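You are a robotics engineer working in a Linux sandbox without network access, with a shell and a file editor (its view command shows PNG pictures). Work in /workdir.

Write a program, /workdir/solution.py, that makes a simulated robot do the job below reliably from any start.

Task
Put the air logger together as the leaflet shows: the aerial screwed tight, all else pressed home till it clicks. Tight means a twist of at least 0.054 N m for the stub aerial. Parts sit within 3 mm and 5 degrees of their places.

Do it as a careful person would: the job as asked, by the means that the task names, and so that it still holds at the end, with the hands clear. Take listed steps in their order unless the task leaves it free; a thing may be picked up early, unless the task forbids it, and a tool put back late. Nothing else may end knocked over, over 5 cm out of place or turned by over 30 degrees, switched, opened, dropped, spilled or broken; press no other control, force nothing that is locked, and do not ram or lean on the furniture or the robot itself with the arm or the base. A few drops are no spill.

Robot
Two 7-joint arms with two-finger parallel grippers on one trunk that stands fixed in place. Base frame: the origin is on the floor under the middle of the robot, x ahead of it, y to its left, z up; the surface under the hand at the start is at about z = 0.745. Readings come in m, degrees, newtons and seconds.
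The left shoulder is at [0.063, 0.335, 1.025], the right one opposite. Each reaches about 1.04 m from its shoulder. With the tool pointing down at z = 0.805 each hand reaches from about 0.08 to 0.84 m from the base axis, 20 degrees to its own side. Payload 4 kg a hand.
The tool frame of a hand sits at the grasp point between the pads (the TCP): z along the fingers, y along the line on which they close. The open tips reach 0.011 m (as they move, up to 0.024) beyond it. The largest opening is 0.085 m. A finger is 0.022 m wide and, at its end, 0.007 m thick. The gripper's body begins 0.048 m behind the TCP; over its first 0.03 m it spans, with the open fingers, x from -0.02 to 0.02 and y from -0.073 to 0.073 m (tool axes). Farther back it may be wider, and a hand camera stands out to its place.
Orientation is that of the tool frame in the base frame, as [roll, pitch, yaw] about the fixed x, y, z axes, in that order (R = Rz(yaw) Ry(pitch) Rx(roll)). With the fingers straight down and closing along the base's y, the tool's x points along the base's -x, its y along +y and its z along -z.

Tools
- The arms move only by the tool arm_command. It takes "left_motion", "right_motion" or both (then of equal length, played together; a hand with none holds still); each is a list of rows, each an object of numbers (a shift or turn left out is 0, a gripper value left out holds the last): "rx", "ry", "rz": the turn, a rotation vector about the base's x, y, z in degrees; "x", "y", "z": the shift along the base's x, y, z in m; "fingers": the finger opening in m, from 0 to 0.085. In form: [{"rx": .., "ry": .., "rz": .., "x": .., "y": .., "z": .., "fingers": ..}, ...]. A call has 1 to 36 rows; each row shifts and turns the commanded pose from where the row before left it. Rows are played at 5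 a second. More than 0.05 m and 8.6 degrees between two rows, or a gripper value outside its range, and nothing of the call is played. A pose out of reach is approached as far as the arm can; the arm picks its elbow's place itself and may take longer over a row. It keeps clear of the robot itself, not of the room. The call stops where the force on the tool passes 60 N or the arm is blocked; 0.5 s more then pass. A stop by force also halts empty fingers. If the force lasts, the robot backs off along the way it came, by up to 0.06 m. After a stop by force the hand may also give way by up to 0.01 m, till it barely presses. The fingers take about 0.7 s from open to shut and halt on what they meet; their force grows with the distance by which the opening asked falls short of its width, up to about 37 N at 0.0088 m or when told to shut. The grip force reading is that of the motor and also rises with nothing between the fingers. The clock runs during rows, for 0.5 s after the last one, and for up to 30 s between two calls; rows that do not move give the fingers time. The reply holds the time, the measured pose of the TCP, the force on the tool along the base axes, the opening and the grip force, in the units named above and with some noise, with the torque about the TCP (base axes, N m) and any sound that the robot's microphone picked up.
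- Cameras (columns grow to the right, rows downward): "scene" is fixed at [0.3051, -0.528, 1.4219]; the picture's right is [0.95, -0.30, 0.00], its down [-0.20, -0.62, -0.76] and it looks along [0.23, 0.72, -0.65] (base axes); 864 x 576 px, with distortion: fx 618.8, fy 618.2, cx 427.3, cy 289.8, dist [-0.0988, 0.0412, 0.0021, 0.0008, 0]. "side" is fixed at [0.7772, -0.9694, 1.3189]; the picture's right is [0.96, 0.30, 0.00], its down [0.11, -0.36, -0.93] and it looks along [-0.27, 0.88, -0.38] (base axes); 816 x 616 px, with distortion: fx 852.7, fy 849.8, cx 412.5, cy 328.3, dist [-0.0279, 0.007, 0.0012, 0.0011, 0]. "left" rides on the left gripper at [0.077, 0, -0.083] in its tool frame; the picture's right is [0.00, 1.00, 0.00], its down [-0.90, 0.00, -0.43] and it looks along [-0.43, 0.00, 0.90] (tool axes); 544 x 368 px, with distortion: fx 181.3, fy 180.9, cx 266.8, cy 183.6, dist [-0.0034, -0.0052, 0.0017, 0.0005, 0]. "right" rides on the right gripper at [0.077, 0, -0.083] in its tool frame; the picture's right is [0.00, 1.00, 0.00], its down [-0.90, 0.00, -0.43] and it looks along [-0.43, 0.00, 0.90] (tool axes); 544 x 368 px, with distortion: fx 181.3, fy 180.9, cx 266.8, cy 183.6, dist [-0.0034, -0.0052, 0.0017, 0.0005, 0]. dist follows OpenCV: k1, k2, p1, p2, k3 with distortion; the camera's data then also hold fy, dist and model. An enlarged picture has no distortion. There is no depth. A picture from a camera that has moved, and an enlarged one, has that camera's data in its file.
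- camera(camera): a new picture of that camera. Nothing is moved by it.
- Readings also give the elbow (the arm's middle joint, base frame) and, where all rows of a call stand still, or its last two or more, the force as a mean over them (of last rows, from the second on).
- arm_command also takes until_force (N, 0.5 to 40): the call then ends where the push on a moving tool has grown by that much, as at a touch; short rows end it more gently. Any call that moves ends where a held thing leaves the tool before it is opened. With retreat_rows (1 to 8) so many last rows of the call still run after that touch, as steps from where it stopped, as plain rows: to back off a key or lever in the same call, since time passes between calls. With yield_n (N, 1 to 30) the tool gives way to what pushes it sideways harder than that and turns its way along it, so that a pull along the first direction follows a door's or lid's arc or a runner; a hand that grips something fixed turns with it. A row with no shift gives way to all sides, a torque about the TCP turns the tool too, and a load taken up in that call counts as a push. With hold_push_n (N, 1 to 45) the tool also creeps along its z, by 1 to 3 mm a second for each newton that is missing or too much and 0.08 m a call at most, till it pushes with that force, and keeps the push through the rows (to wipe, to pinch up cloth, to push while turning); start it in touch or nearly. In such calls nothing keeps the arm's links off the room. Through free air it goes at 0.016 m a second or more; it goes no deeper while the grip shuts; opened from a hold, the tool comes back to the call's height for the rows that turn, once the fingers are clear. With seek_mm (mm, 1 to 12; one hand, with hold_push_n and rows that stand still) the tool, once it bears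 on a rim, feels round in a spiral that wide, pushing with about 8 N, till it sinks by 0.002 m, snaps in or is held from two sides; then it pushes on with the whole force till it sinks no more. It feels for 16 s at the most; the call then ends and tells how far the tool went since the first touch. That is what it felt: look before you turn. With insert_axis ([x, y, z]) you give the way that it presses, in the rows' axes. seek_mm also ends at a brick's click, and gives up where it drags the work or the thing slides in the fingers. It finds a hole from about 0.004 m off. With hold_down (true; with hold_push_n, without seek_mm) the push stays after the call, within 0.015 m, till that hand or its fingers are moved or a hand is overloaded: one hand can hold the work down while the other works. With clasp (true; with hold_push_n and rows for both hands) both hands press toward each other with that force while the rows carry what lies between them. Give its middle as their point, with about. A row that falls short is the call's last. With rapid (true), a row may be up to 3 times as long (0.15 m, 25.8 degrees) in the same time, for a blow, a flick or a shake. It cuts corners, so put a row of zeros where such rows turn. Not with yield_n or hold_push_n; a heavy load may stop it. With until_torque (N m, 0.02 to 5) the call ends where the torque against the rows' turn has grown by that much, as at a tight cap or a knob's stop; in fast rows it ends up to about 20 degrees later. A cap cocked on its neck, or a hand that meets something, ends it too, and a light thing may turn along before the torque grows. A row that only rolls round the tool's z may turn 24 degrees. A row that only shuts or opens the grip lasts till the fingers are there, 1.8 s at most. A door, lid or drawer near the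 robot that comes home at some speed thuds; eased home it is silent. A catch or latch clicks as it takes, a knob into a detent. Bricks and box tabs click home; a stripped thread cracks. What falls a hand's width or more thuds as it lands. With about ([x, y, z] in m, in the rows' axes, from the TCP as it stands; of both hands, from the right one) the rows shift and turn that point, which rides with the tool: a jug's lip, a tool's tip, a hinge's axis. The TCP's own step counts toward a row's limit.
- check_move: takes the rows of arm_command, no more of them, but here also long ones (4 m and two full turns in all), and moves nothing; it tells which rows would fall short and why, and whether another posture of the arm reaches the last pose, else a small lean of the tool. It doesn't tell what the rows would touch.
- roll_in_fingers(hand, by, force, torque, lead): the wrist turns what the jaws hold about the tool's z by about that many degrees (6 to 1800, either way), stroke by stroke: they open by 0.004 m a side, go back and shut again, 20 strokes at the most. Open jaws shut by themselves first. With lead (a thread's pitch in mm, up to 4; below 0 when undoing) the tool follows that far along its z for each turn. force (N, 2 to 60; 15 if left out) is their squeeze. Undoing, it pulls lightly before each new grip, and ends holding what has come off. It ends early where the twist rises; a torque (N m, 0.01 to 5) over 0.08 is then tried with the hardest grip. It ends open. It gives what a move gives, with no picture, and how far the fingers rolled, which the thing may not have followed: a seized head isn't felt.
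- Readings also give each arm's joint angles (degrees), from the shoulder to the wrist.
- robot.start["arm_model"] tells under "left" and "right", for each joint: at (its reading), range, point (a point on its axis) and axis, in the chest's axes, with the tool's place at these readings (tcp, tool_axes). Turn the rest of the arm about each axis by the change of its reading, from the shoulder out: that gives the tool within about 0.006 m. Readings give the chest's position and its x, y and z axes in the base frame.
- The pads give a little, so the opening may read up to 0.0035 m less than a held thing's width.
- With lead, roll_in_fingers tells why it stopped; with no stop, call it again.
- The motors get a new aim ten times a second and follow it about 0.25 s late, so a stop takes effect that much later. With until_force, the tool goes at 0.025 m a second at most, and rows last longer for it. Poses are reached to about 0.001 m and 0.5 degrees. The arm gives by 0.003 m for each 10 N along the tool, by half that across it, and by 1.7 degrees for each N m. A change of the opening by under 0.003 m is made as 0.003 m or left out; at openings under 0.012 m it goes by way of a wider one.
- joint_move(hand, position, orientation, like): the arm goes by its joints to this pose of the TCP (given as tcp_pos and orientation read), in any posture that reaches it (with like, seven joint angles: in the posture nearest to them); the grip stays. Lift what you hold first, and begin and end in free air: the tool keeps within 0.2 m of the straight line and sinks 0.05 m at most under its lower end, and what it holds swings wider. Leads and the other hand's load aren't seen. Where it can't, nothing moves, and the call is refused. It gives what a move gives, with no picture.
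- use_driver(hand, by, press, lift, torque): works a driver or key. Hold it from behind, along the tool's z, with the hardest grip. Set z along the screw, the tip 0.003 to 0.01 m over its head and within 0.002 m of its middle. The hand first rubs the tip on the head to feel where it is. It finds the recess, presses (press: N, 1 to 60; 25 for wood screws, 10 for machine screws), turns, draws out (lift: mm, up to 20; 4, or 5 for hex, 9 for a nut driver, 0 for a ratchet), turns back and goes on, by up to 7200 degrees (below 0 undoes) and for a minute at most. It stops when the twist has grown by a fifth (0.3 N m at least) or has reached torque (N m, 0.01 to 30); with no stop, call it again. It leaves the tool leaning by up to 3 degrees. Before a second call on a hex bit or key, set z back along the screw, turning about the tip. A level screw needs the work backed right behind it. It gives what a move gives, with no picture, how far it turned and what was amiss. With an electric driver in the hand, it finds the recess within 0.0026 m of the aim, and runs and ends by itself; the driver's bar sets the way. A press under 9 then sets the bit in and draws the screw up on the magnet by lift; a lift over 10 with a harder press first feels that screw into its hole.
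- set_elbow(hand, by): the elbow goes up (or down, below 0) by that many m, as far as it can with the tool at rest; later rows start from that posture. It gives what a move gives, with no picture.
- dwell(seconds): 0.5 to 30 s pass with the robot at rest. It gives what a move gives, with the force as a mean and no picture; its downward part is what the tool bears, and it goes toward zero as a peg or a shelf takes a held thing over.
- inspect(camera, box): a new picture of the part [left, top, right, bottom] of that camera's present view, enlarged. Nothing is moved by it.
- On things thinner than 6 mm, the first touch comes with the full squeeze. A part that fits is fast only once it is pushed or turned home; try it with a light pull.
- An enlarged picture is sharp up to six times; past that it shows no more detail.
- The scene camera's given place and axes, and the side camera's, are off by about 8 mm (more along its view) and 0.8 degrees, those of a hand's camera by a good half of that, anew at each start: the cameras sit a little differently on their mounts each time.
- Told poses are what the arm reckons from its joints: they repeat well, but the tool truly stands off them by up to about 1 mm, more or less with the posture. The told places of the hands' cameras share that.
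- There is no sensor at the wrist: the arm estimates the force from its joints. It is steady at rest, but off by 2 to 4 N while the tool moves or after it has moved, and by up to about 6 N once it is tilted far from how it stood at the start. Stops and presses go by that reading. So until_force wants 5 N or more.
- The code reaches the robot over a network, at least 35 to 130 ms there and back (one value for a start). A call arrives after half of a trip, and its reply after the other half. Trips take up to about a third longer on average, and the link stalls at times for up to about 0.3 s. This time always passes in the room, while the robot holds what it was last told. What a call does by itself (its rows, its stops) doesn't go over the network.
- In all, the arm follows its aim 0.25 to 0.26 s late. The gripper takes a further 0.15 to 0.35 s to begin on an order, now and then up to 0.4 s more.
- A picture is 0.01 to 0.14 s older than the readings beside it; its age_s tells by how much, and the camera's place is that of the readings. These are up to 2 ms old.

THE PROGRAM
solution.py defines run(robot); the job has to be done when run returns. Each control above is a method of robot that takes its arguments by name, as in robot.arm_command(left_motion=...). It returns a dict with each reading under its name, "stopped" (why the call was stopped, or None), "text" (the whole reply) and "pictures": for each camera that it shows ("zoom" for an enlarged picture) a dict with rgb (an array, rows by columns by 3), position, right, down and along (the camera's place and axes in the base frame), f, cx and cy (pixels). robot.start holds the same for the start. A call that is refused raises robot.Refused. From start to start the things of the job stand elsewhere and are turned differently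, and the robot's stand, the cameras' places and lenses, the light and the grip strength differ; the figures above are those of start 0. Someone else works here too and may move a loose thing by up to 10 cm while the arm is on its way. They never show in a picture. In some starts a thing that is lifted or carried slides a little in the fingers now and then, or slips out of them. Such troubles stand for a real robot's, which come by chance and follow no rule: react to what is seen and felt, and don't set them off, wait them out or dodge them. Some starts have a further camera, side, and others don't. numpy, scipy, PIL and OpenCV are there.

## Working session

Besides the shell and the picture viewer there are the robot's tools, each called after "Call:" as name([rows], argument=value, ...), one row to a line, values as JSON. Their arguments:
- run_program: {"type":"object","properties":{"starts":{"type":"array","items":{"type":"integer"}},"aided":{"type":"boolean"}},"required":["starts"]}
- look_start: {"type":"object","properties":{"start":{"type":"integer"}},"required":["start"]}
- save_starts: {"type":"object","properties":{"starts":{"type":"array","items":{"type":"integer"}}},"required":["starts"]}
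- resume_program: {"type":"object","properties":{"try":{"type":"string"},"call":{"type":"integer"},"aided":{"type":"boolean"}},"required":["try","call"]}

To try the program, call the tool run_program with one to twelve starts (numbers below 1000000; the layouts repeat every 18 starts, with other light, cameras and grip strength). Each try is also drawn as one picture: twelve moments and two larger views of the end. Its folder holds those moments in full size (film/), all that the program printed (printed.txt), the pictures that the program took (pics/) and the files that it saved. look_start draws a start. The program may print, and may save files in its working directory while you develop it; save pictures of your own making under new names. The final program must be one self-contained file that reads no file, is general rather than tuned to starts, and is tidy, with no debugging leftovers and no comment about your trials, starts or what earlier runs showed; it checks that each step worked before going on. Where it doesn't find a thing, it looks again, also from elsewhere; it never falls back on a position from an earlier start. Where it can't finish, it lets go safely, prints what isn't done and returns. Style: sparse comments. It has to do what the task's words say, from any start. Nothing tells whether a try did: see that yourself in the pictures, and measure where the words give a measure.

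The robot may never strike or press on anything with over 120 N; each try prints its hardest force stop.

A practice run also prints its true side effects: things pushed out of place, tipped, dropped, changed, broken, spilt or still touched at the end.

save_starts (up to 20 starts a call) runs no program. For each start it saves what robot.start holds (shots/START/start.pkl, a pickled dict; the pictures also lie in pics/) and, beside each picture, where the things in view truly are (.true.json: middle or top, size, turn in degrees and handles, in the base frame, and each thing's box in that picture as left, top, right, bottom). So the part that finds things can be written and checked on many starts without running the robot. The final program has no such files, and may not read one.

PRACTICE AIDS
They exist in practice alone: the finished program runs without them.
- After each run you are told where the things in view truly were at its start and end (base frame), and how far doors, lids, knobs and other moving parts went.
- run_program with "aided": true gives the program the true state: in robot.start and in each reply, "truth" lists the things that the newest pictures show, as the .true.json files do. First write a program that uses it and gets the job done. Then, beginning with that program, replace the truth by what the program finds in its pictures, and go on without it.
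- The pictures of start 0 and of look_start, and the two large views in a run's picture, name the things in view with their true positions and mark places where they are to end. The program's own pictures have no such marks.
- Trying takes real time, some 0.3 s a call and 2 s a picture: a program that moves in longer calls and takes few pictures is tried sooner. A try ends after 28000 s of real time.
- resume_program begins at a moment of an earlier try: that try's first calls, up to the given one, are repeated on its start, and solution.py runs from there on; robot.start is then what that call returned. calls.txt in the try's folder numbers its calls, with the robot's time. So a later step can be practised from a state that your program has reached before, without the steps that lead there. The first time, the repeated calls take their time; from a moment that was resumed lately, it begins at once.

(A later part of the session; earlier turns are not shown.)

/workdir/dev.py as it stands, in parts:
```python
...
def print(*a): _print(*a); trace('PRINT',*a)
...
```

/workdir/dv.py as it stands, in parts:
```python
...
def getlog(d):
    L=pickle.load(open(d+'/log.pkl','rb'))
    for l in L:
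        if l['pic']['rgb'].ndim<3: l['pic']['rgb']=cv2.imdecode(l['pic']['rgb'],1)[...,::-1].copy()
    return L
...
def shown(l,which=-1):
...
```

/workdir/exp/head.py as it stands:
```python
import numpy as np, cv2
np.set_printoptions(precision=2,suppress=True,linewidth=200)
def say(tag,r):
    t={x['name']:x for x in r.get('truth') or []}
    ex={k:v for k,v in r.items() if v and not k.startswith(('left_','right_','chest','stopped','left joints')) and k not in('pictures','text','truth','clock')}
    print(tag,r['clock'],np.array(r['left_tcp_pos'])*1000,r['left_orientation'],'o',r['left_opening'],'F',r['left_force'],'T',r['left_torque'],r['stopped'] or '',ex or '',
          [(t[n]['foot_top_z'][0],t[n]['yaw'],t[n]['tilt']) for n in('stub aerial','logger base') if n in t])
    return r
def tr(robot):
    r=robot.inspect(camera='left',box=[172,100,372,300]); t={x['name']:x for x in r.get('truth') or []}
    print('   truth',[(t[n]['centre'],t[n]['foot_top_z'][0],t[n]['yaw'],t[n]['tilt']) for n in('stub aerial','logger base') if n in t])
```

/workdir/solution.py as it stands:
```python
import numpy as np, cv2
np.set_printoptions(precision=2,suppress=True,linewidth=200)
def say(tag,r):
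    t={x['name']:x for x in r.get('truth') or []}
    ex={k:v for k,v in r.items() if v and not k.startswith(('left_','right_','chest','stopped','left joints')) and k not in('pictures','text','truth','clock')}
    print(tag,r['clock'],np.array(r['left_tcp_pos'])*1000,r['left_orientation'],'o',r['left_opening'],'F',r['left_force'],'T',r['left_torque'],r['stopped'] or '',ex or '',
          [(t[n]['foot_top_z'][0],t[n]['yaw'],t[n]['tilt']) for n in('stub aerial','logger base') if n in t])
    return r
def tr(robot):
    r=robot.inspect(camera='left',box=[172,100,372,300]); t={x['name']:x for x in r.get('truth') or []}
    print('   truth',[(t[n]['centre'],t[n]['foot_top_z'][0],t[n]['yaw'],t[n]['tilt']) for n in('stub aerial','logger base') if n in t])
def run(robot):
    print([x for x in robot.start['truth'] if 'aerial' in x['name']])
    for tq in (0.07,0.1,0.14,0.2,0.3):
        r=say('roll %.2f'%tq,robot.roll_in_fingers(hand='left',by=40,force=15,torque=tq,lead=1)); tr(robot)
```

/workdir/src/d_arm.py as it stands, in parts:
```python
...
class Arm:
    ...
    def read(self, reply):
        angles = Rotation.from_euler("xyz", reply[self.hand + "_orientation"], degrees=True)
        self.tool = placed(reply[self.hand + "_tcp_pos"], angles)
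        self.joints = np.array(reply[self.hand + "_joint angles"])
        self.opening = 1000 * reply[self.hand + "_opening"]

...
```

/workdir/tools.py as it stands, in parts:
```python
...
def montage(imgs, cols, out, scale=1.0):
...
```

Call:
resume_program(try="013_start3", call=253, aided=true)

```text
start 3: the program ran to its end; ended at 566 s after 10 calls; force stops 0; side effects: none; picture: runs/014_start3/film.png
truly, at the start (base frame, m): logger base middle [0.499, 0.123, 0.768], turned -33.0 degrees; battery pack middle [0.382, 0.335, 0.753], turned -29.0 degrees; dust sensor middle [0.333, 0.111, 0.753], turned -174.0 degrees; display module middle [0.336, 0.031, 0.757], turned -113.0 degrees; gas sensor middle [0.374, 0.232, 0.754], turned 40.0 degrees; logger cover middle [0.349, -0.101, 0.759], turned 81.0 degrees; inlet cap middle [0.53, 0.249, 0.753], turned -75.0 degrees; menu knob middle [0.52, -0.152, 0.753], turned 147.0 degrees; stub aerial middle [0.558, -0.076, 0.79], turned 92.0 degrees; aerial holder middle [0.558, -0.076, 0.752], turned -88.0 degrees; air logger leaflet middle [0.757, 0.23, 0.878], turned -101.0 degrees
truly, at the end (base frame, m): logger base middle [0.368, 0.129, 0.768], turned -148.0 degrees; display module middle [0.349, 0.118, 0.765], turned 32.0 degrees; gas sensor middle [0.323, 0.101, 0.762], turned 82.0 degrees; logger cover middle [0.368, 0.129, 0.765], turned -148.0 degrees; inlet cap middle [0.383, 0.138, 0.782], turned 149.0 degrees; menu knob middle [0.306, 0.091, 0.788], turned -144.0 degrees; stub aerial middle [0.434, 0.17, 0.819], turned -18.0 degrees; aerial holder middle [0.558, -0.076, 0.752], turned -88.0 degrees; air logger leaflet middle [0.757, 0.23, 0.878], turned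 -101.0 degrees; steel thumb nut middle [0.495, -0.458, 0.849], turned -90.0 degrees; fan guard middle [0.495, -0.5, 0.839], turned -90.0 degrees; dust filter middle [0.495, -0.5, 0.831], turned -90.0 degrees; steel thumb nut middle [0.495, -0.542, 0.849], turned -90.0 degrees; fan shroud middle [0.495, -0.5, 0.822], turned -90.0 degrees; file server middle [0.495, -0.5, 0.797], turned -90.0 degrees; clogged fan middle [0.385, -0.67, 0.755], turned -90.0 degrees
[{'name': 'stub aerial', 'centre': [0.433, 0.173, 0.819], 'size': [0.014, 0.014, 0.078], 'yaw': 98.0, 'tilt': 0, 'foot_top_z': [0.78, 0.858]}, {'name': 'aerial holder', 'centre': [0.558, -0.076, 0.752], 'size': [0.05, 0.05, 0.014], 'yaw': -88.0, 'tilt': 0, 'foot_top_z': [0.745, 0.759]}]
roll 0.07 522.0 [430.7 172.6 819.1] [179.9, 0.4, -155.3] o 0.0189 F [-0.3, 0.8, -1.9] T [0.03, 0.03, 0.07] the twist at the wrist rose to the torque asked for {'fingers rolled': 2.0, 'strokes': 2} [(0.78, 97.0, 0), (0.745, -38.0, 0)]
   truth [([0.434, 0.174, 0.819], 0.78, 97.0, 0), ([0.495, 0.126, 0.768], 0.745, -38.0, 0)]
roll 0.10 533.5 [430.9 172.9 819.1] [179.9, 0.5, -166.7] o 0.0189 F [1.7, 1.1, -0.4] T [-0.03, 0.39, 0.02] the twist at the wrist rose to the torque asked for {'fingers rolled': 2.0, 'strokes': 2} [(0.78, 88.0, 0), (0.745, -45.0, 0)]
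   truth [([0.435, 0.174, 0.819], 0.78, 88.0, 0), ([0.49, 0.119, 0.768], 0.745, -45.0, 0)]
roll 0.14 546.6 [431.2 172.9 819. ] [179.9, 0.5, 164.3] o 0.0189 F [1.3, 2.7, -1.5] T [-0.25, 0.32, -0.09] the twist at the wrist rose to the torque asked for {'fingers rolled': 23.0, 'strokes': 2} [(0.78, 59.0, 0), (0.745, -72.0, 0)]
   truth [([0.437, 0.172, 0.819], 0.78, 59.0, 0), ([0.461, 0.097, 0.768], 0.745, -72.0, 0)]
roll 0.20 553.5 [431.8 172.  818.8] [179.8, 0.3, 124.2] o 0.0189 F [0.1, 1.2, -1.4] T [0.03, 0.13, -0.04]  {'fingers rolled': 40.0, 'strokes': 1} [(0.78, 20.0, 0), (0.745, -110.0, 0)]
   truth [([0.435, 0.168, 0.819], 0.78, 20.0, 0), ([0.408, 0.094, 0.768], 0.745, -110.0, 0)]
roll 0.30 565.7 [431.7 171.7 819.6] [-179.9, 0.5, 145.0] o 0.0189 F [1.5, 2.0, -0.4] T [-0.17, 0.26, -0.07]  {'fingers rolled': 40.0, 'strokes': 1} [(0.78, -18.0, 0), (0.745, -148.0, 0)]
   truth [([0.434, 0.17, 0.819], 0.78, -18.0, 0), ([0.368, 0.129, 0.768], 0.745, -148.0, 0)]
```

```bash
cd /workdir; cp exp/head.py solution.py; cat >> solution.py <<'E'
def run(robot):
    A=lambda rows,**o: robot.arm_command(left_motion=rows,**o)
    say('xy',A([dict(x=.0004,y=.0007),{}]))
    say('down',A([dict(z=-.001)]*14,until_force=6))
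    r=say('first',A([dict(rz=-20)]*6,hold_push_n=6,until_torque=0.07)); print(r['left_joint angles'])
    done=120
    for i in range(5):
        say(' open',A([dict(fingers=0.022)]))
        r=say(' back',A([dict(rz=24)]*10)); print(r['left_joint angles'])
        say(' shut',A([dict(fingers=0)]))
        r=say('stroke',A([dict(rz=-24)]*10,hold_push_n=6,until_torque=0.07)); print(r['left_joint angles'])
        if r['stopped']: break
    tr(robot)
    say(' open',A([dict(fingers=0.022)]))
    r=say(' back',A([dict(rz=24)]*10)); say(' shut',A([dict(fingers=0)]))
    for tq in (0.07,0.07,0.1,0.14,0.2,0.3,0.4):
        r=say('slow %.2f'%tq,A([dict(rz=-4)]*(10 if tq>0.07 else 36),hold_push_n=20,until_torque=tq)); tr(robot)
E
```

```text
(no output)
```

Call:
resume_program(try="011_start3", call=242, aided=true)

```text
start 3: the program ran to its end; ended at 428 s after 25 calls; force stops 0; side effects: aq aerial is still touched; picture: runs/015_start3/film.png
truly, at the start (base frame, m): logger base middle [0.499, 0.123, 0.768], turned -33.0 degrees; battery pack middle [0.382, 0.335, 0.753], turned -29.0 degrees; dust sensor middle [0.333, 0.111, 0.753], turned -174.0 degrees; display module middle [0.336, 0.031, 0.757], turned -113.0 degrees; gas sensor middle [0.374, 0.232, 0.754], turned 40.0 degrees; logger cover middle [0.349, -0.101, 0.759], turned 81.0 degrees; inlet cap middle [0.53, 0.249, 0.753], turned -75.0 degrees; menu knob middle [0.52, -0.152, 0.753], turned 147.0 degrees; stub aerial middle [0.558, -0.076, 0.79], turned 92.0 degrees; aerial holder middle [0.558, -0.076, 0.752], turned -88.0 degrees; air logger leaflet middle [0.757, 0.23, 0.878], turned -101.0 degrees
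truly, at the end (base frame, m): logger base middle [0.496, 0.126, 0.768], turned -33.0 degrees; display module middle [0.514, 0.113, 0.765], turned 147.0 degrees; gas sensor middle [0.54, 0.097, 0.762], turned -163.0 degrees; logger cover middle [0.496, 0.126, 0.765], turned -33.0 degrees; inlet cap middle [0.481, 0.135, 0.782], turned -96.0 degrees; menu knob middle [0.556, 0.086, 0.788], turned -29.0 degrees; stub aerial middle [0.431, 0.168, 0.822], turned 10.0 degrees; aerial holder middle [0.558, -0.076, 0.752], turned -88.0 degrees; air logger leaflet middle [0.757, 0.23, 0.878], turned -101.0 degrees; steel thumb nut middle [0.495, -0.458, 0.849], turned -90.0 degrees; fan guard middle [0.495, -0.5, 0.839], turned -90.0 degrees; dust filter middle [0.495, -0.5, 0.831], turned -90.0 degrees; steel thumb nut middle [0.495, -0.542, 0.849], turned -90.0 degrees; fan shroud middle [0.495, -0.5, 0.822], turned -90.0 degrees; file server middle [0.495, -0.5, 0.797], turned -90.0 degrees; clogged fan middle [0.385, -0.67, 0.755], turned -90.0 degrees
0.02]   [(0.783, -52.0, 0), (0.745, -33.0, 0)]
 back 405.0 [430.7 169.5 820. ] [-179.9, -0.4, -134.6] o 0.0219 F [1.1, 0.6, -0.7] T [-0.1, 0.12, 0.04]  {'left hand out of reach, approached as far as the arm can': 'row 8 (row 8: joint 6, 7 at its end (1 is at the shoulder); short by 0.001 m and 22.0 degrees)'} [(0.783, -52.0, 0), (0.745, -33.0, 0)]
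 shut 406.4 [430.9 169.2 820.3] [-179.8, -0.3, -134.6] o 0.0124 F [2.0, -0.6, 0.0] T [-0.1, 0.16, 0.05]   [(0.783, -53.0, 0), (0.745, -33.0, 0)]
slow 0.07 408.1 [431.1 169.2 820.3] [-179.8, -0.3, -145.8] o 0.0124 F [1.6, 0.4, 0.2] T [0.1, 0.24, 0.11] stopped in row 4 (left hand): the torque grew by the amount asked; the commanded pose is now the measured one  [(0.783, -64.0, 0), (0.745, -33.0, 0)]
   truth [([0.43, 0.168, 0.822], 0.783, -64.0, 0), ([0.495, 0.126, 0.768], 0.745, -33.0, 0)]
slow 0.07 415.3 [430.3 167.4 819.7] [-179.8, -0.1, 96.9] o 0.0124 F [1.6, 1.5, 0.9] T [-0.1, 0.45, 0.07] stopped in row 31 (left hand): the torque grew by the amount asked; the commanded pose is now the measured one  [(0.783, 178.0, 0), (0.745, -33.0, 0)]
   truth [([0.43, 0.169, 0.822], 0.783, 178.0, 0), ([0.495, 0.126, 0.768], 0.745, -33.0, 0)]
slow 0.10 418.3 [429.8 167.5 819.5] [-179.7, -0.1, 57.0] o 0.0124 F [-7.0, 2.8, 21.4] T [0.13, 0.37, -0.02]   [(0.783, 138.0, 0), (0.745, -33.0, 0)]
   truth [([0.43, 0.169, 0.822], 0.783, 138.0, 0), ([0.496, 0.126, 0.768], 0.745, -33.0, 0)]
slow 0.14 419.6 [429.7 167.2 819.8] [-179.8, -0.1, 48.6] o 0.0124 F [0.1, 0.3, 0.3] T [0.03, 0.1, 0.16] stopped in row 3 (left hand): the torque grew by the amount asked; the commanded pose is now the measured one  [(0.783, 130.0, 0), (0.745, -33.0, 0)]
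   truth [([0.43, 0.168, 0.822], 0.783, 130.0, 0), ([0.496, 0.126, 0.768], 0.745, -33.0, 0)]
slow 0.20 422.3 [429.1 168.  819.5] [-179.8, 0.0, 8.6] o 0.0124 F [-5.3, 3.0, 20.3] T [0.03, 0.24, 0.06]   [(0.783, 90.0, 0), (0.745, -33.0, 0)]
   truth [([0.43, 0.168, 0.822], 0.783, 90.0, 0), ([0.496, 0.126, 0.768], 0.745, -33.0, 0)]
slow 0.30 424.9 [429.6 168.9 819.3] [-179.9, 0.0, -31.2] o 0.0124 F [-4.9, 2.5, 20.7] T [0.16, 0.31, 0.06]   [(0.783, 50.0, 0), (0.745, -33.0, 0)]
   truth [([0.431, 0.168, 0.822], 0.783, 50.0, 0), ([0.496, 0.126, 0.768], 0.745, -33.0, 0)]
slow 0.40 427.5 [430.3 169.2 819.3] [-179.8, 0.0, -71.1] o 0.0124 F [-3.2, 4.9, 18.3] T [-0.2, 0.46, -0.07]   [(0.783, 10.0, 0), (0.745, -33.0, 0)]
   truth [([0.431, 0.168, 0.822], 0.783, 10.0, 0), ([0.496, 0.126, 0.768], 0.745, -33.0, 0)]
```

```bash
cd /workdir; head -14 runs/015_start3/printed.txt | cut -c1-330
```

```text
xy 384.8 [431.1 167.7 827.7] [180.0, 0.1, -33.2] o 0.0121 F [0.9, 2.1, -1.6] T [-0.27, 0.14, 0.02]   [(0.789, 97.0, 0), (0.745, -33.0, 0)]
down 387.1 [430.8 168.1 822.4] [180.0, 0.1, -33.2] o 0.0121 F [0.3, 2.0, -1.0] T [-0.25, -0.07, 0.2] stopped in row 9 (left hand): the force on the tool changed by as much as was asked; the commanded pose now lies on the row's line, as far along as the tool got  [(0.784, 97.0, 0), (0.745, -33.0, 0)]
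first 390.8 [432.1 167.8 822.3] [-179.8, 0.2, -153.2] o 0.0121 F [2.6, 1.1, 7.1] T [0.09, 0.44, 0.15]   [(0.784, -22.0, 0), (0.745, -33.0, 0)]
[9.9, 33.0, -18.9, 111.9, 16.8, 37.5, 113.8]
 open 392.4 [432.1 167.6 822.3] [-179.8, 0.1, -153.2] o 0.0216 F [2.5, 0.2, -0.7] T [-0.02, 0.37, 0.16]   [(0.784, -22.0, 0), (0.745, -33.0, 0)]
 back 396.3 [430.6 167.8 818.4] [179.9, -0.2, 86.8] o 0.0216 F [2.4, 0.1, -0.8] T [0.05, 0.32, 0.18]   [(0.784, -22.0, 0), (0.745, -33.0, 0)]
[68.9, 54.3, 75.8, 114.3, -60.1, 64.9, -52.8]
 shut 397.6 [430.5 168.  820.2] [-180.0, -0.2, 86.7] o 0.0121 F [1.3, 1.4, 3.4] T [0.05, 0.35, 0.0]   [(0.784, -21.0, 0), (0.745, -33.0, 0)]
stroke 399.3 [430.8 167.9 820.2] [-180.0, -0.2, 55.6] o 0.0121 F [0.8, 1.8, -1.7] T [-0.1, 0.08, 0.01] stopped in row 2 (left hand): the torque grew by the amount asked; the commanded pose is now the measured one  [(0.783, -53.0, 0), (0.745, -33.0, 0)]
[66.5, 49.0, 68.8, 114.0, -55.1, 58.8, -26.1]
   truth [([0.431, 0.168, 0.822], 0.783, -53.0, 0), ([0.496, 0.126, 0.768], 0.745, -33.0, 0)]
 open 400.5 [430.8 168.  820.1] [-179.9, -0.2, 55.6] o 0.0219 F [1.0, 1.5, -2.9] T [-0.09, 0.13, 0.02]   [(0.783, -52.0, 0), (0.745, -33.0, 0)]
 back 405.0 [430.7 169.5 820. ] [-179.9, -0.4, -134.6] o 0.0219 F [1.1, 0.6, -0.7] T [-0.1, 0.12, 0.04]  {'left hand out of reach, approached as far as the arm can': 'row 8 (row 8: joint 6, 7 at its end (1 is at the shoulder); short by 0.001 m and 22.0 degrees)'} [(0.783, -52.0, 0), (0.745, -33.0, 0)]
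 shut 406.4 [430.9 169.2 820.3] [-179.8, -0.3, -134.6] o 0.0124 F [2.0, -0.6, 0.0] T [-0.1, 0.16, 0.05]   [(0.783, -53.0, 0), (0.745, -33.0, 0)]
```

```bash
cd /workdir; cp exp/head.py solution.py; cat >> solution.py <<'E'
def run(robot):
    A=lambda rows,**o: robot.arm_command(left_motion=rows,**o)
    def s(tag,r):
        t={x['name']:x for x in r['truth']}; a,b=t['stub aerial'],t['logger base']
        print(tag,r['left_orientation'][2],r['left_force'][2],r['left_torque'][2],'aer',a['yaw'],'base',b['yaw'],'rel',a['yaw']-b['yaw'],r.get('heard') or '',r['stopped'] or '')
    s('shut',A([dict(fingers=0)]))
    for i in range(8): s('back',A([dict(rz=4),{},{}],hold_push_n=10))
    for i in range(26): s('fwd',A([dict(rz=-4),{},{}],hold_push_n=35 if i else 20))
E
```

```text
(no output)
```

Call:
resume_program(try="013_start3", call=253, aided=true)

```text
start 3: the program ran to its end; ended at 551 s after 35 calls; force stops 0; side effects: aq aerial is still touched; picture: runs/016_start3/film.png
truly, at the start (base frame, m): logger base middle [0.499, 0.123, 0.768], turned -33.0 degrees; battery pack middle [0.382, 0.335, 0.753], turned -29.0 degrees; dust sensor middle [0.333, 0.111, 0.753], turned -174.0 degrees; display module middle [0.336, 0.031, 0.757], turned -113.0 degrees; gas sensor middle [0.374, 0.232, 0.754], turned 40.0 degrees; logger cover middle [0.349, -0.101, 0.759], turned 81.0 degrees; inlet cap middle [0.53, 0.249, 0.753], turned -75.0 degrees; menu knob middle [0.52, -0.152, 0.753], turned 147.0 degrees; stub aerial middle [0.558, -0.076, 0.79], turned 92.0 degrees; aerial holder middle [0.558, -0.076, 0.752], turned -88.0 degrees; air logger leaflet middle [0.757, 0.23, 0.878], turned -101.0 degrees
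truly, at the end (base frame, m): logger base middle [0.5, 0.129, 0.768], turned -33.0 degrees; display module middle [0.518, 0.117, 0.765], turned 147.0 degrees; logger cover middle [0.5, 0.129, 0.765], turned -33.0 degrees; inlet cap middle [0.485, 0.139, 0.782], turned -96.0 degrees; menu knob middle [0.56, 0.089, 0.788], turned -29.0 degrees; stub aerial middle [0.434, 0.172, 0.819], turned 97.0 degrees; aerial holder middle [0.558, -0.076, 0.752], turned -88.0 degrees; air logger leaflet middle [0.757, 0.23, 0.878], turned -101.0 degrees; steel thumb nut middle [0.495, -0.458, 0.849], turned -90.0 degrees; fan guard middle [0.495, -0.5, 0.839], turned -90.0 degrees; dust filter middle [0.495, -0.5, 0.831], turned -90.0 degrees; steel thumb nut middle [0.495, -0.542, 0.849], turned -90.0 degrees; fan shroud middle [0.495, -0.5, 0.822], turned -90.0 degrees; file server middle [0.495, -0.5, 0.797], turned -90.0 degrees; clogged fan middle [0.385, -0.67, 0.755], turned -90.0 degrees
shut -152.7 0.0 -0.02 aer 98.0 base -33.0 rel 131.0  
back -149.0 9.2 -0.03 aer 102.0 base -33.0 rel 135.0  
back -145.0 10.8 -0.03 aer 106.0 base -33.0 rel 139.0  
back -141.2 8.5 -0.05 aer 110.0 base -33.0 rel 143.0  
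back -137.1 7.7 -0.1 aer 114.0 base -33.0 rel 147.0  
back -133.3 9.8 -0.11 aer 118.0 base -33.0 rel 151.0  
back -129.0 9.8 -0.07 aer 122.0 base -33.0 rel 155.0  
back -125.3 9.7 0.1 aer 126.0 base -33.0 rel 159.0  
back -121.1 11.3 -0.07 aer 130.0 base -33.0 rel 163.0  
fwd -124.9 19.8 -0.07 aer 126.0 base -33.0 rel 159.0  
fwd -129.0 33.9 0.08 aer 124.0 base -33.0 rel 157.0  
fwd -132.8 35.1 0.02 aer 121.0 base -33.0 rel 154.0  
fwd -136.8 35.7 0.04 aer 117.0 base -33.0 rel 150.0  
fwd -140.9 36.1 0.05 aer 113.0 base -33.0 rel 146.0  
fwd -144.7 33.6 0.15 aer 109.0 base -33.0 rel 142.0  
fwd -148.8 35.1 0.04 aer 105.0 base -33.0 rel 138.0  
fwd -152.7 34.9 0.11 aer 101.0 base -33.0 rel 134.0  
fwd -156.6 35.0 0.07 aer 98.0 base -33.0 rel 131.0  
fwd -160.6 36.0 0.22 aer 98.0 base -33.0 rel 131.0  
fwd -164.3 35.8 0.36 aer 98.0 base -33.0 rel 131.0  
fwd -168.0 35.4 0.21 aer 97.0 base -33.0 rel 130.0  
fwd -172.4 35.1 0.1 aer 97.0 base -33.0 rel 130.0  
fwd -176.3 34.2 0.2 aer 97.0 base -33.0 rel 130.0  
fwd 179.4 34.8 0.12 aer 97.0 base -33.0 rel 130.0  
fwd 175.8 34.8 0.15 aer 97.0 base -33.0 rel 130.0  
fwd 171.6 34.6 0.24 aer 97.0 base -33.0 rel 130.0  
fwd 167.8 33.5 0.35 aer 97.0 base -33.0 rel 130.0  
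fwd 163.8 36.2 0.37 aer 97.0 base -33.0 rel 130.0  
fwd 159.6 34.2 0.17 aer 97.0 base -33.0 rel 130.0  
fwd 155.7 33.8 0.17 aer 97.0 base -33.0 rel 130.0  
fwd 151.6 34.0 0.24 aer 97.0 base -33.0 rel 130.0  
fwd 147.6 33.8 0.15 aer 97.0 base -33.0 rel 130.0  
fwd 143.7 36.8 0.1 aer 97.0 base -33.0 rel 130.0  
fwd 139.7 35.7 0.38 aer 97.0 base -33.0 rel 130.0  
fwd 135.6 33.7 0.14 aer 97.0 base -33.0 rel 130.0
```

```bash
cd /workdir; cp exp/head.py solution.py; cat >> solution.py <<'E'
def run(robot):
    A=lambda rows,**o: robot.arm_command(left_motion=rows,**o)
    def s(tag,rs):
        t={x['name']:x for x in rs[-1]['truth']}; a,b=t['stub aerial'],t['logger base']; r=rs[-1]
        print(tag,r['left_orientation'][2],r['left_finger_force'],r['left_force'][2],'T %.3f'%np.mean([r['left_torque'][2] for r in rs]),'aer',a['yaw'],'base',b['yaw'],'rel',a['yaw']-b['yaw'],[r['heard'] for r in rs if r.get('heard')],r['stopped'] or '')
    A([dict(rz=20)]*6)
    s('shut',[A([dict(fingers=0.0105)])])
    s('back',[A([dict(rz=20)]*2,hold_push_n=8)])
    s('free',[A([dict(rz=-3),{}],hold_push_n=8) for i in range(12)])
    s('take',[A([dict(rz=-4)]*3,hold_push_n=8)])
    s('light',[A([dict(rz=-3),{}],hold_push_n=8) for i in range(12)])
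    s('fast',[A([dict(rz=-24)]*2,hold_push_n=8)])
    s('shut',[A([dict(fingers=0)])])
    s('hard',[A([dict(rz=-3),{}],hold_push_n=12) for i in range(12)])
    s('fast',[A([dict(rz=-24)]*2,hold_push_n=12)])
E
```

```text
(no output)
```

Call:
resume_program(try="013_start3", call=253, aided=true)

```text
start 3: the program ran to its end; ended at 557 s after 43 calls; force stops 0; side effects: aq aerial is still touched; picture: runs/017_start3/film.png
truly, at the start (base frame, m): logger base middle [0.499, 0.123, 0.768], turned -33.0 degrees; battery pack middle [0.382, 0.335, 0.753], turned -29.0 degrees; dust sensor middle [0.333, 0.111, 0.753], turned -174.0 degrees; display module middle [0.336, 0.031, 0.757], turned -113.0 degrees; gas sensor middle [0.374, 0.232, 0.754], turned 40.0 degrees; logger cover middle [0.349, -0.101, 0.759], turned 81.0 degrees; inlet cap middle [0.53, 0.249, 0.753], turned -75.0 degrees; menu knob middle [0.52, -0.152, 0.753], turned 147.0 degrees; stub aerial middle [0.558, -0.076, 0.79], turned 92.0 degrees; aerial holder middle [0.558, -0.076, 0.752], turned -88.0 degrees; air logger leaflet middle [0.757, 0.23, 0.878], turned -101.0 degrees
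truly, at the end (base frame, m): logger base middle [0.497, 0.129, 0.768], turned -33.0 degrees; display module middle [0.515, 0.117, 0.765], turned 147.0 degrees; logger cover middle [0.497, 0.129, 0.765], turned -33.0 degrees; inlet cap middle [0.482, 0.139, 0.782], turned -96.0 degrees; menu knob middle [0.557, 0.089, 0.788], turned -29.0 degrees; stub aerial middle [0.432, 0.172, 0.819], turned 97.0 degrees; aerial holder middle [0.558, -0.076, 0.752], turned -88.0 degrees; air logger leaflet middle [0.757, 0.23, 0.878], turned -101.0 degrees; steel thumb nut middle [0.495, -0.458, 0.849], turned -90.0 degrees; fan guard middle [0.495, -0.5, 0.839], turned -90.0 degrees; dust filter middle [0.495, -0.5, 0.831], turned -90.0 degrees; steel thumb nut middle [0.495, -0.542, 0.849], turned -90.0 degrees; fan shroud middle [0.495, -0.5, 0.822], turned -90.0 degrees; file server middle [0.495, -0.5, 0.797], turned -90.0 degrees; clogged fan middle [0.385, -0.67, 0.755], turned -90.0 degrees
shut -33.1 17.3 -0.8 T 0.130 aer 99.0 base -32.0 rel 131.0 [] 
back 6.9 16.9 6.5 T -0.170 aer 139.0 base -32.0 rel 171.0 [] 
free -28.5 18.0 7.8 T -0.008 aer 106.0 base -32.0 rel 138.0 [] 
take -40.6 17.0 8.0 T 0.010 aer 98.0 base -32.0 rel 130.0 [] 
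light -76.8 18.3 8.6 T 0.088 aer 98.0 base -32.0 rel 130.0 [] 
fast -124.7 18.7 8.0 T 0.160 aer 98.0 base -32.0 rel 130.0 [] 
shut -124.7 38.1 8.2 T 0.120 aer 98.0 base -32.0 rel 130.0 [] 
hard -160.4 38.0 13.0 T 0.172 aer 97.0 base -33.0 rel 130.0 [] 
fast 151.5 37.5 11.6 T 0.180 aer 97.0 base -33.0 rel 130.0 []
```

```bash
cd /workdir; python - <<'E'
exec(open('/workdir/dv.py').read().split("if __name__")[0])
L=getlog('runs/011_start3')
ims=[]
for l in L:
    if l['fits'] and abs(l['fits'][0]['size'][2]-84)<1 and max(f['score'] for f in l['fits'])>0.5: ims.append(shown(l,0))
ims+=[shown(l) for l in L if l['n'] in (230,233,241)]
montage(ims,3,'pics/m.png',0.9)
E
```

```text
(no output)
```

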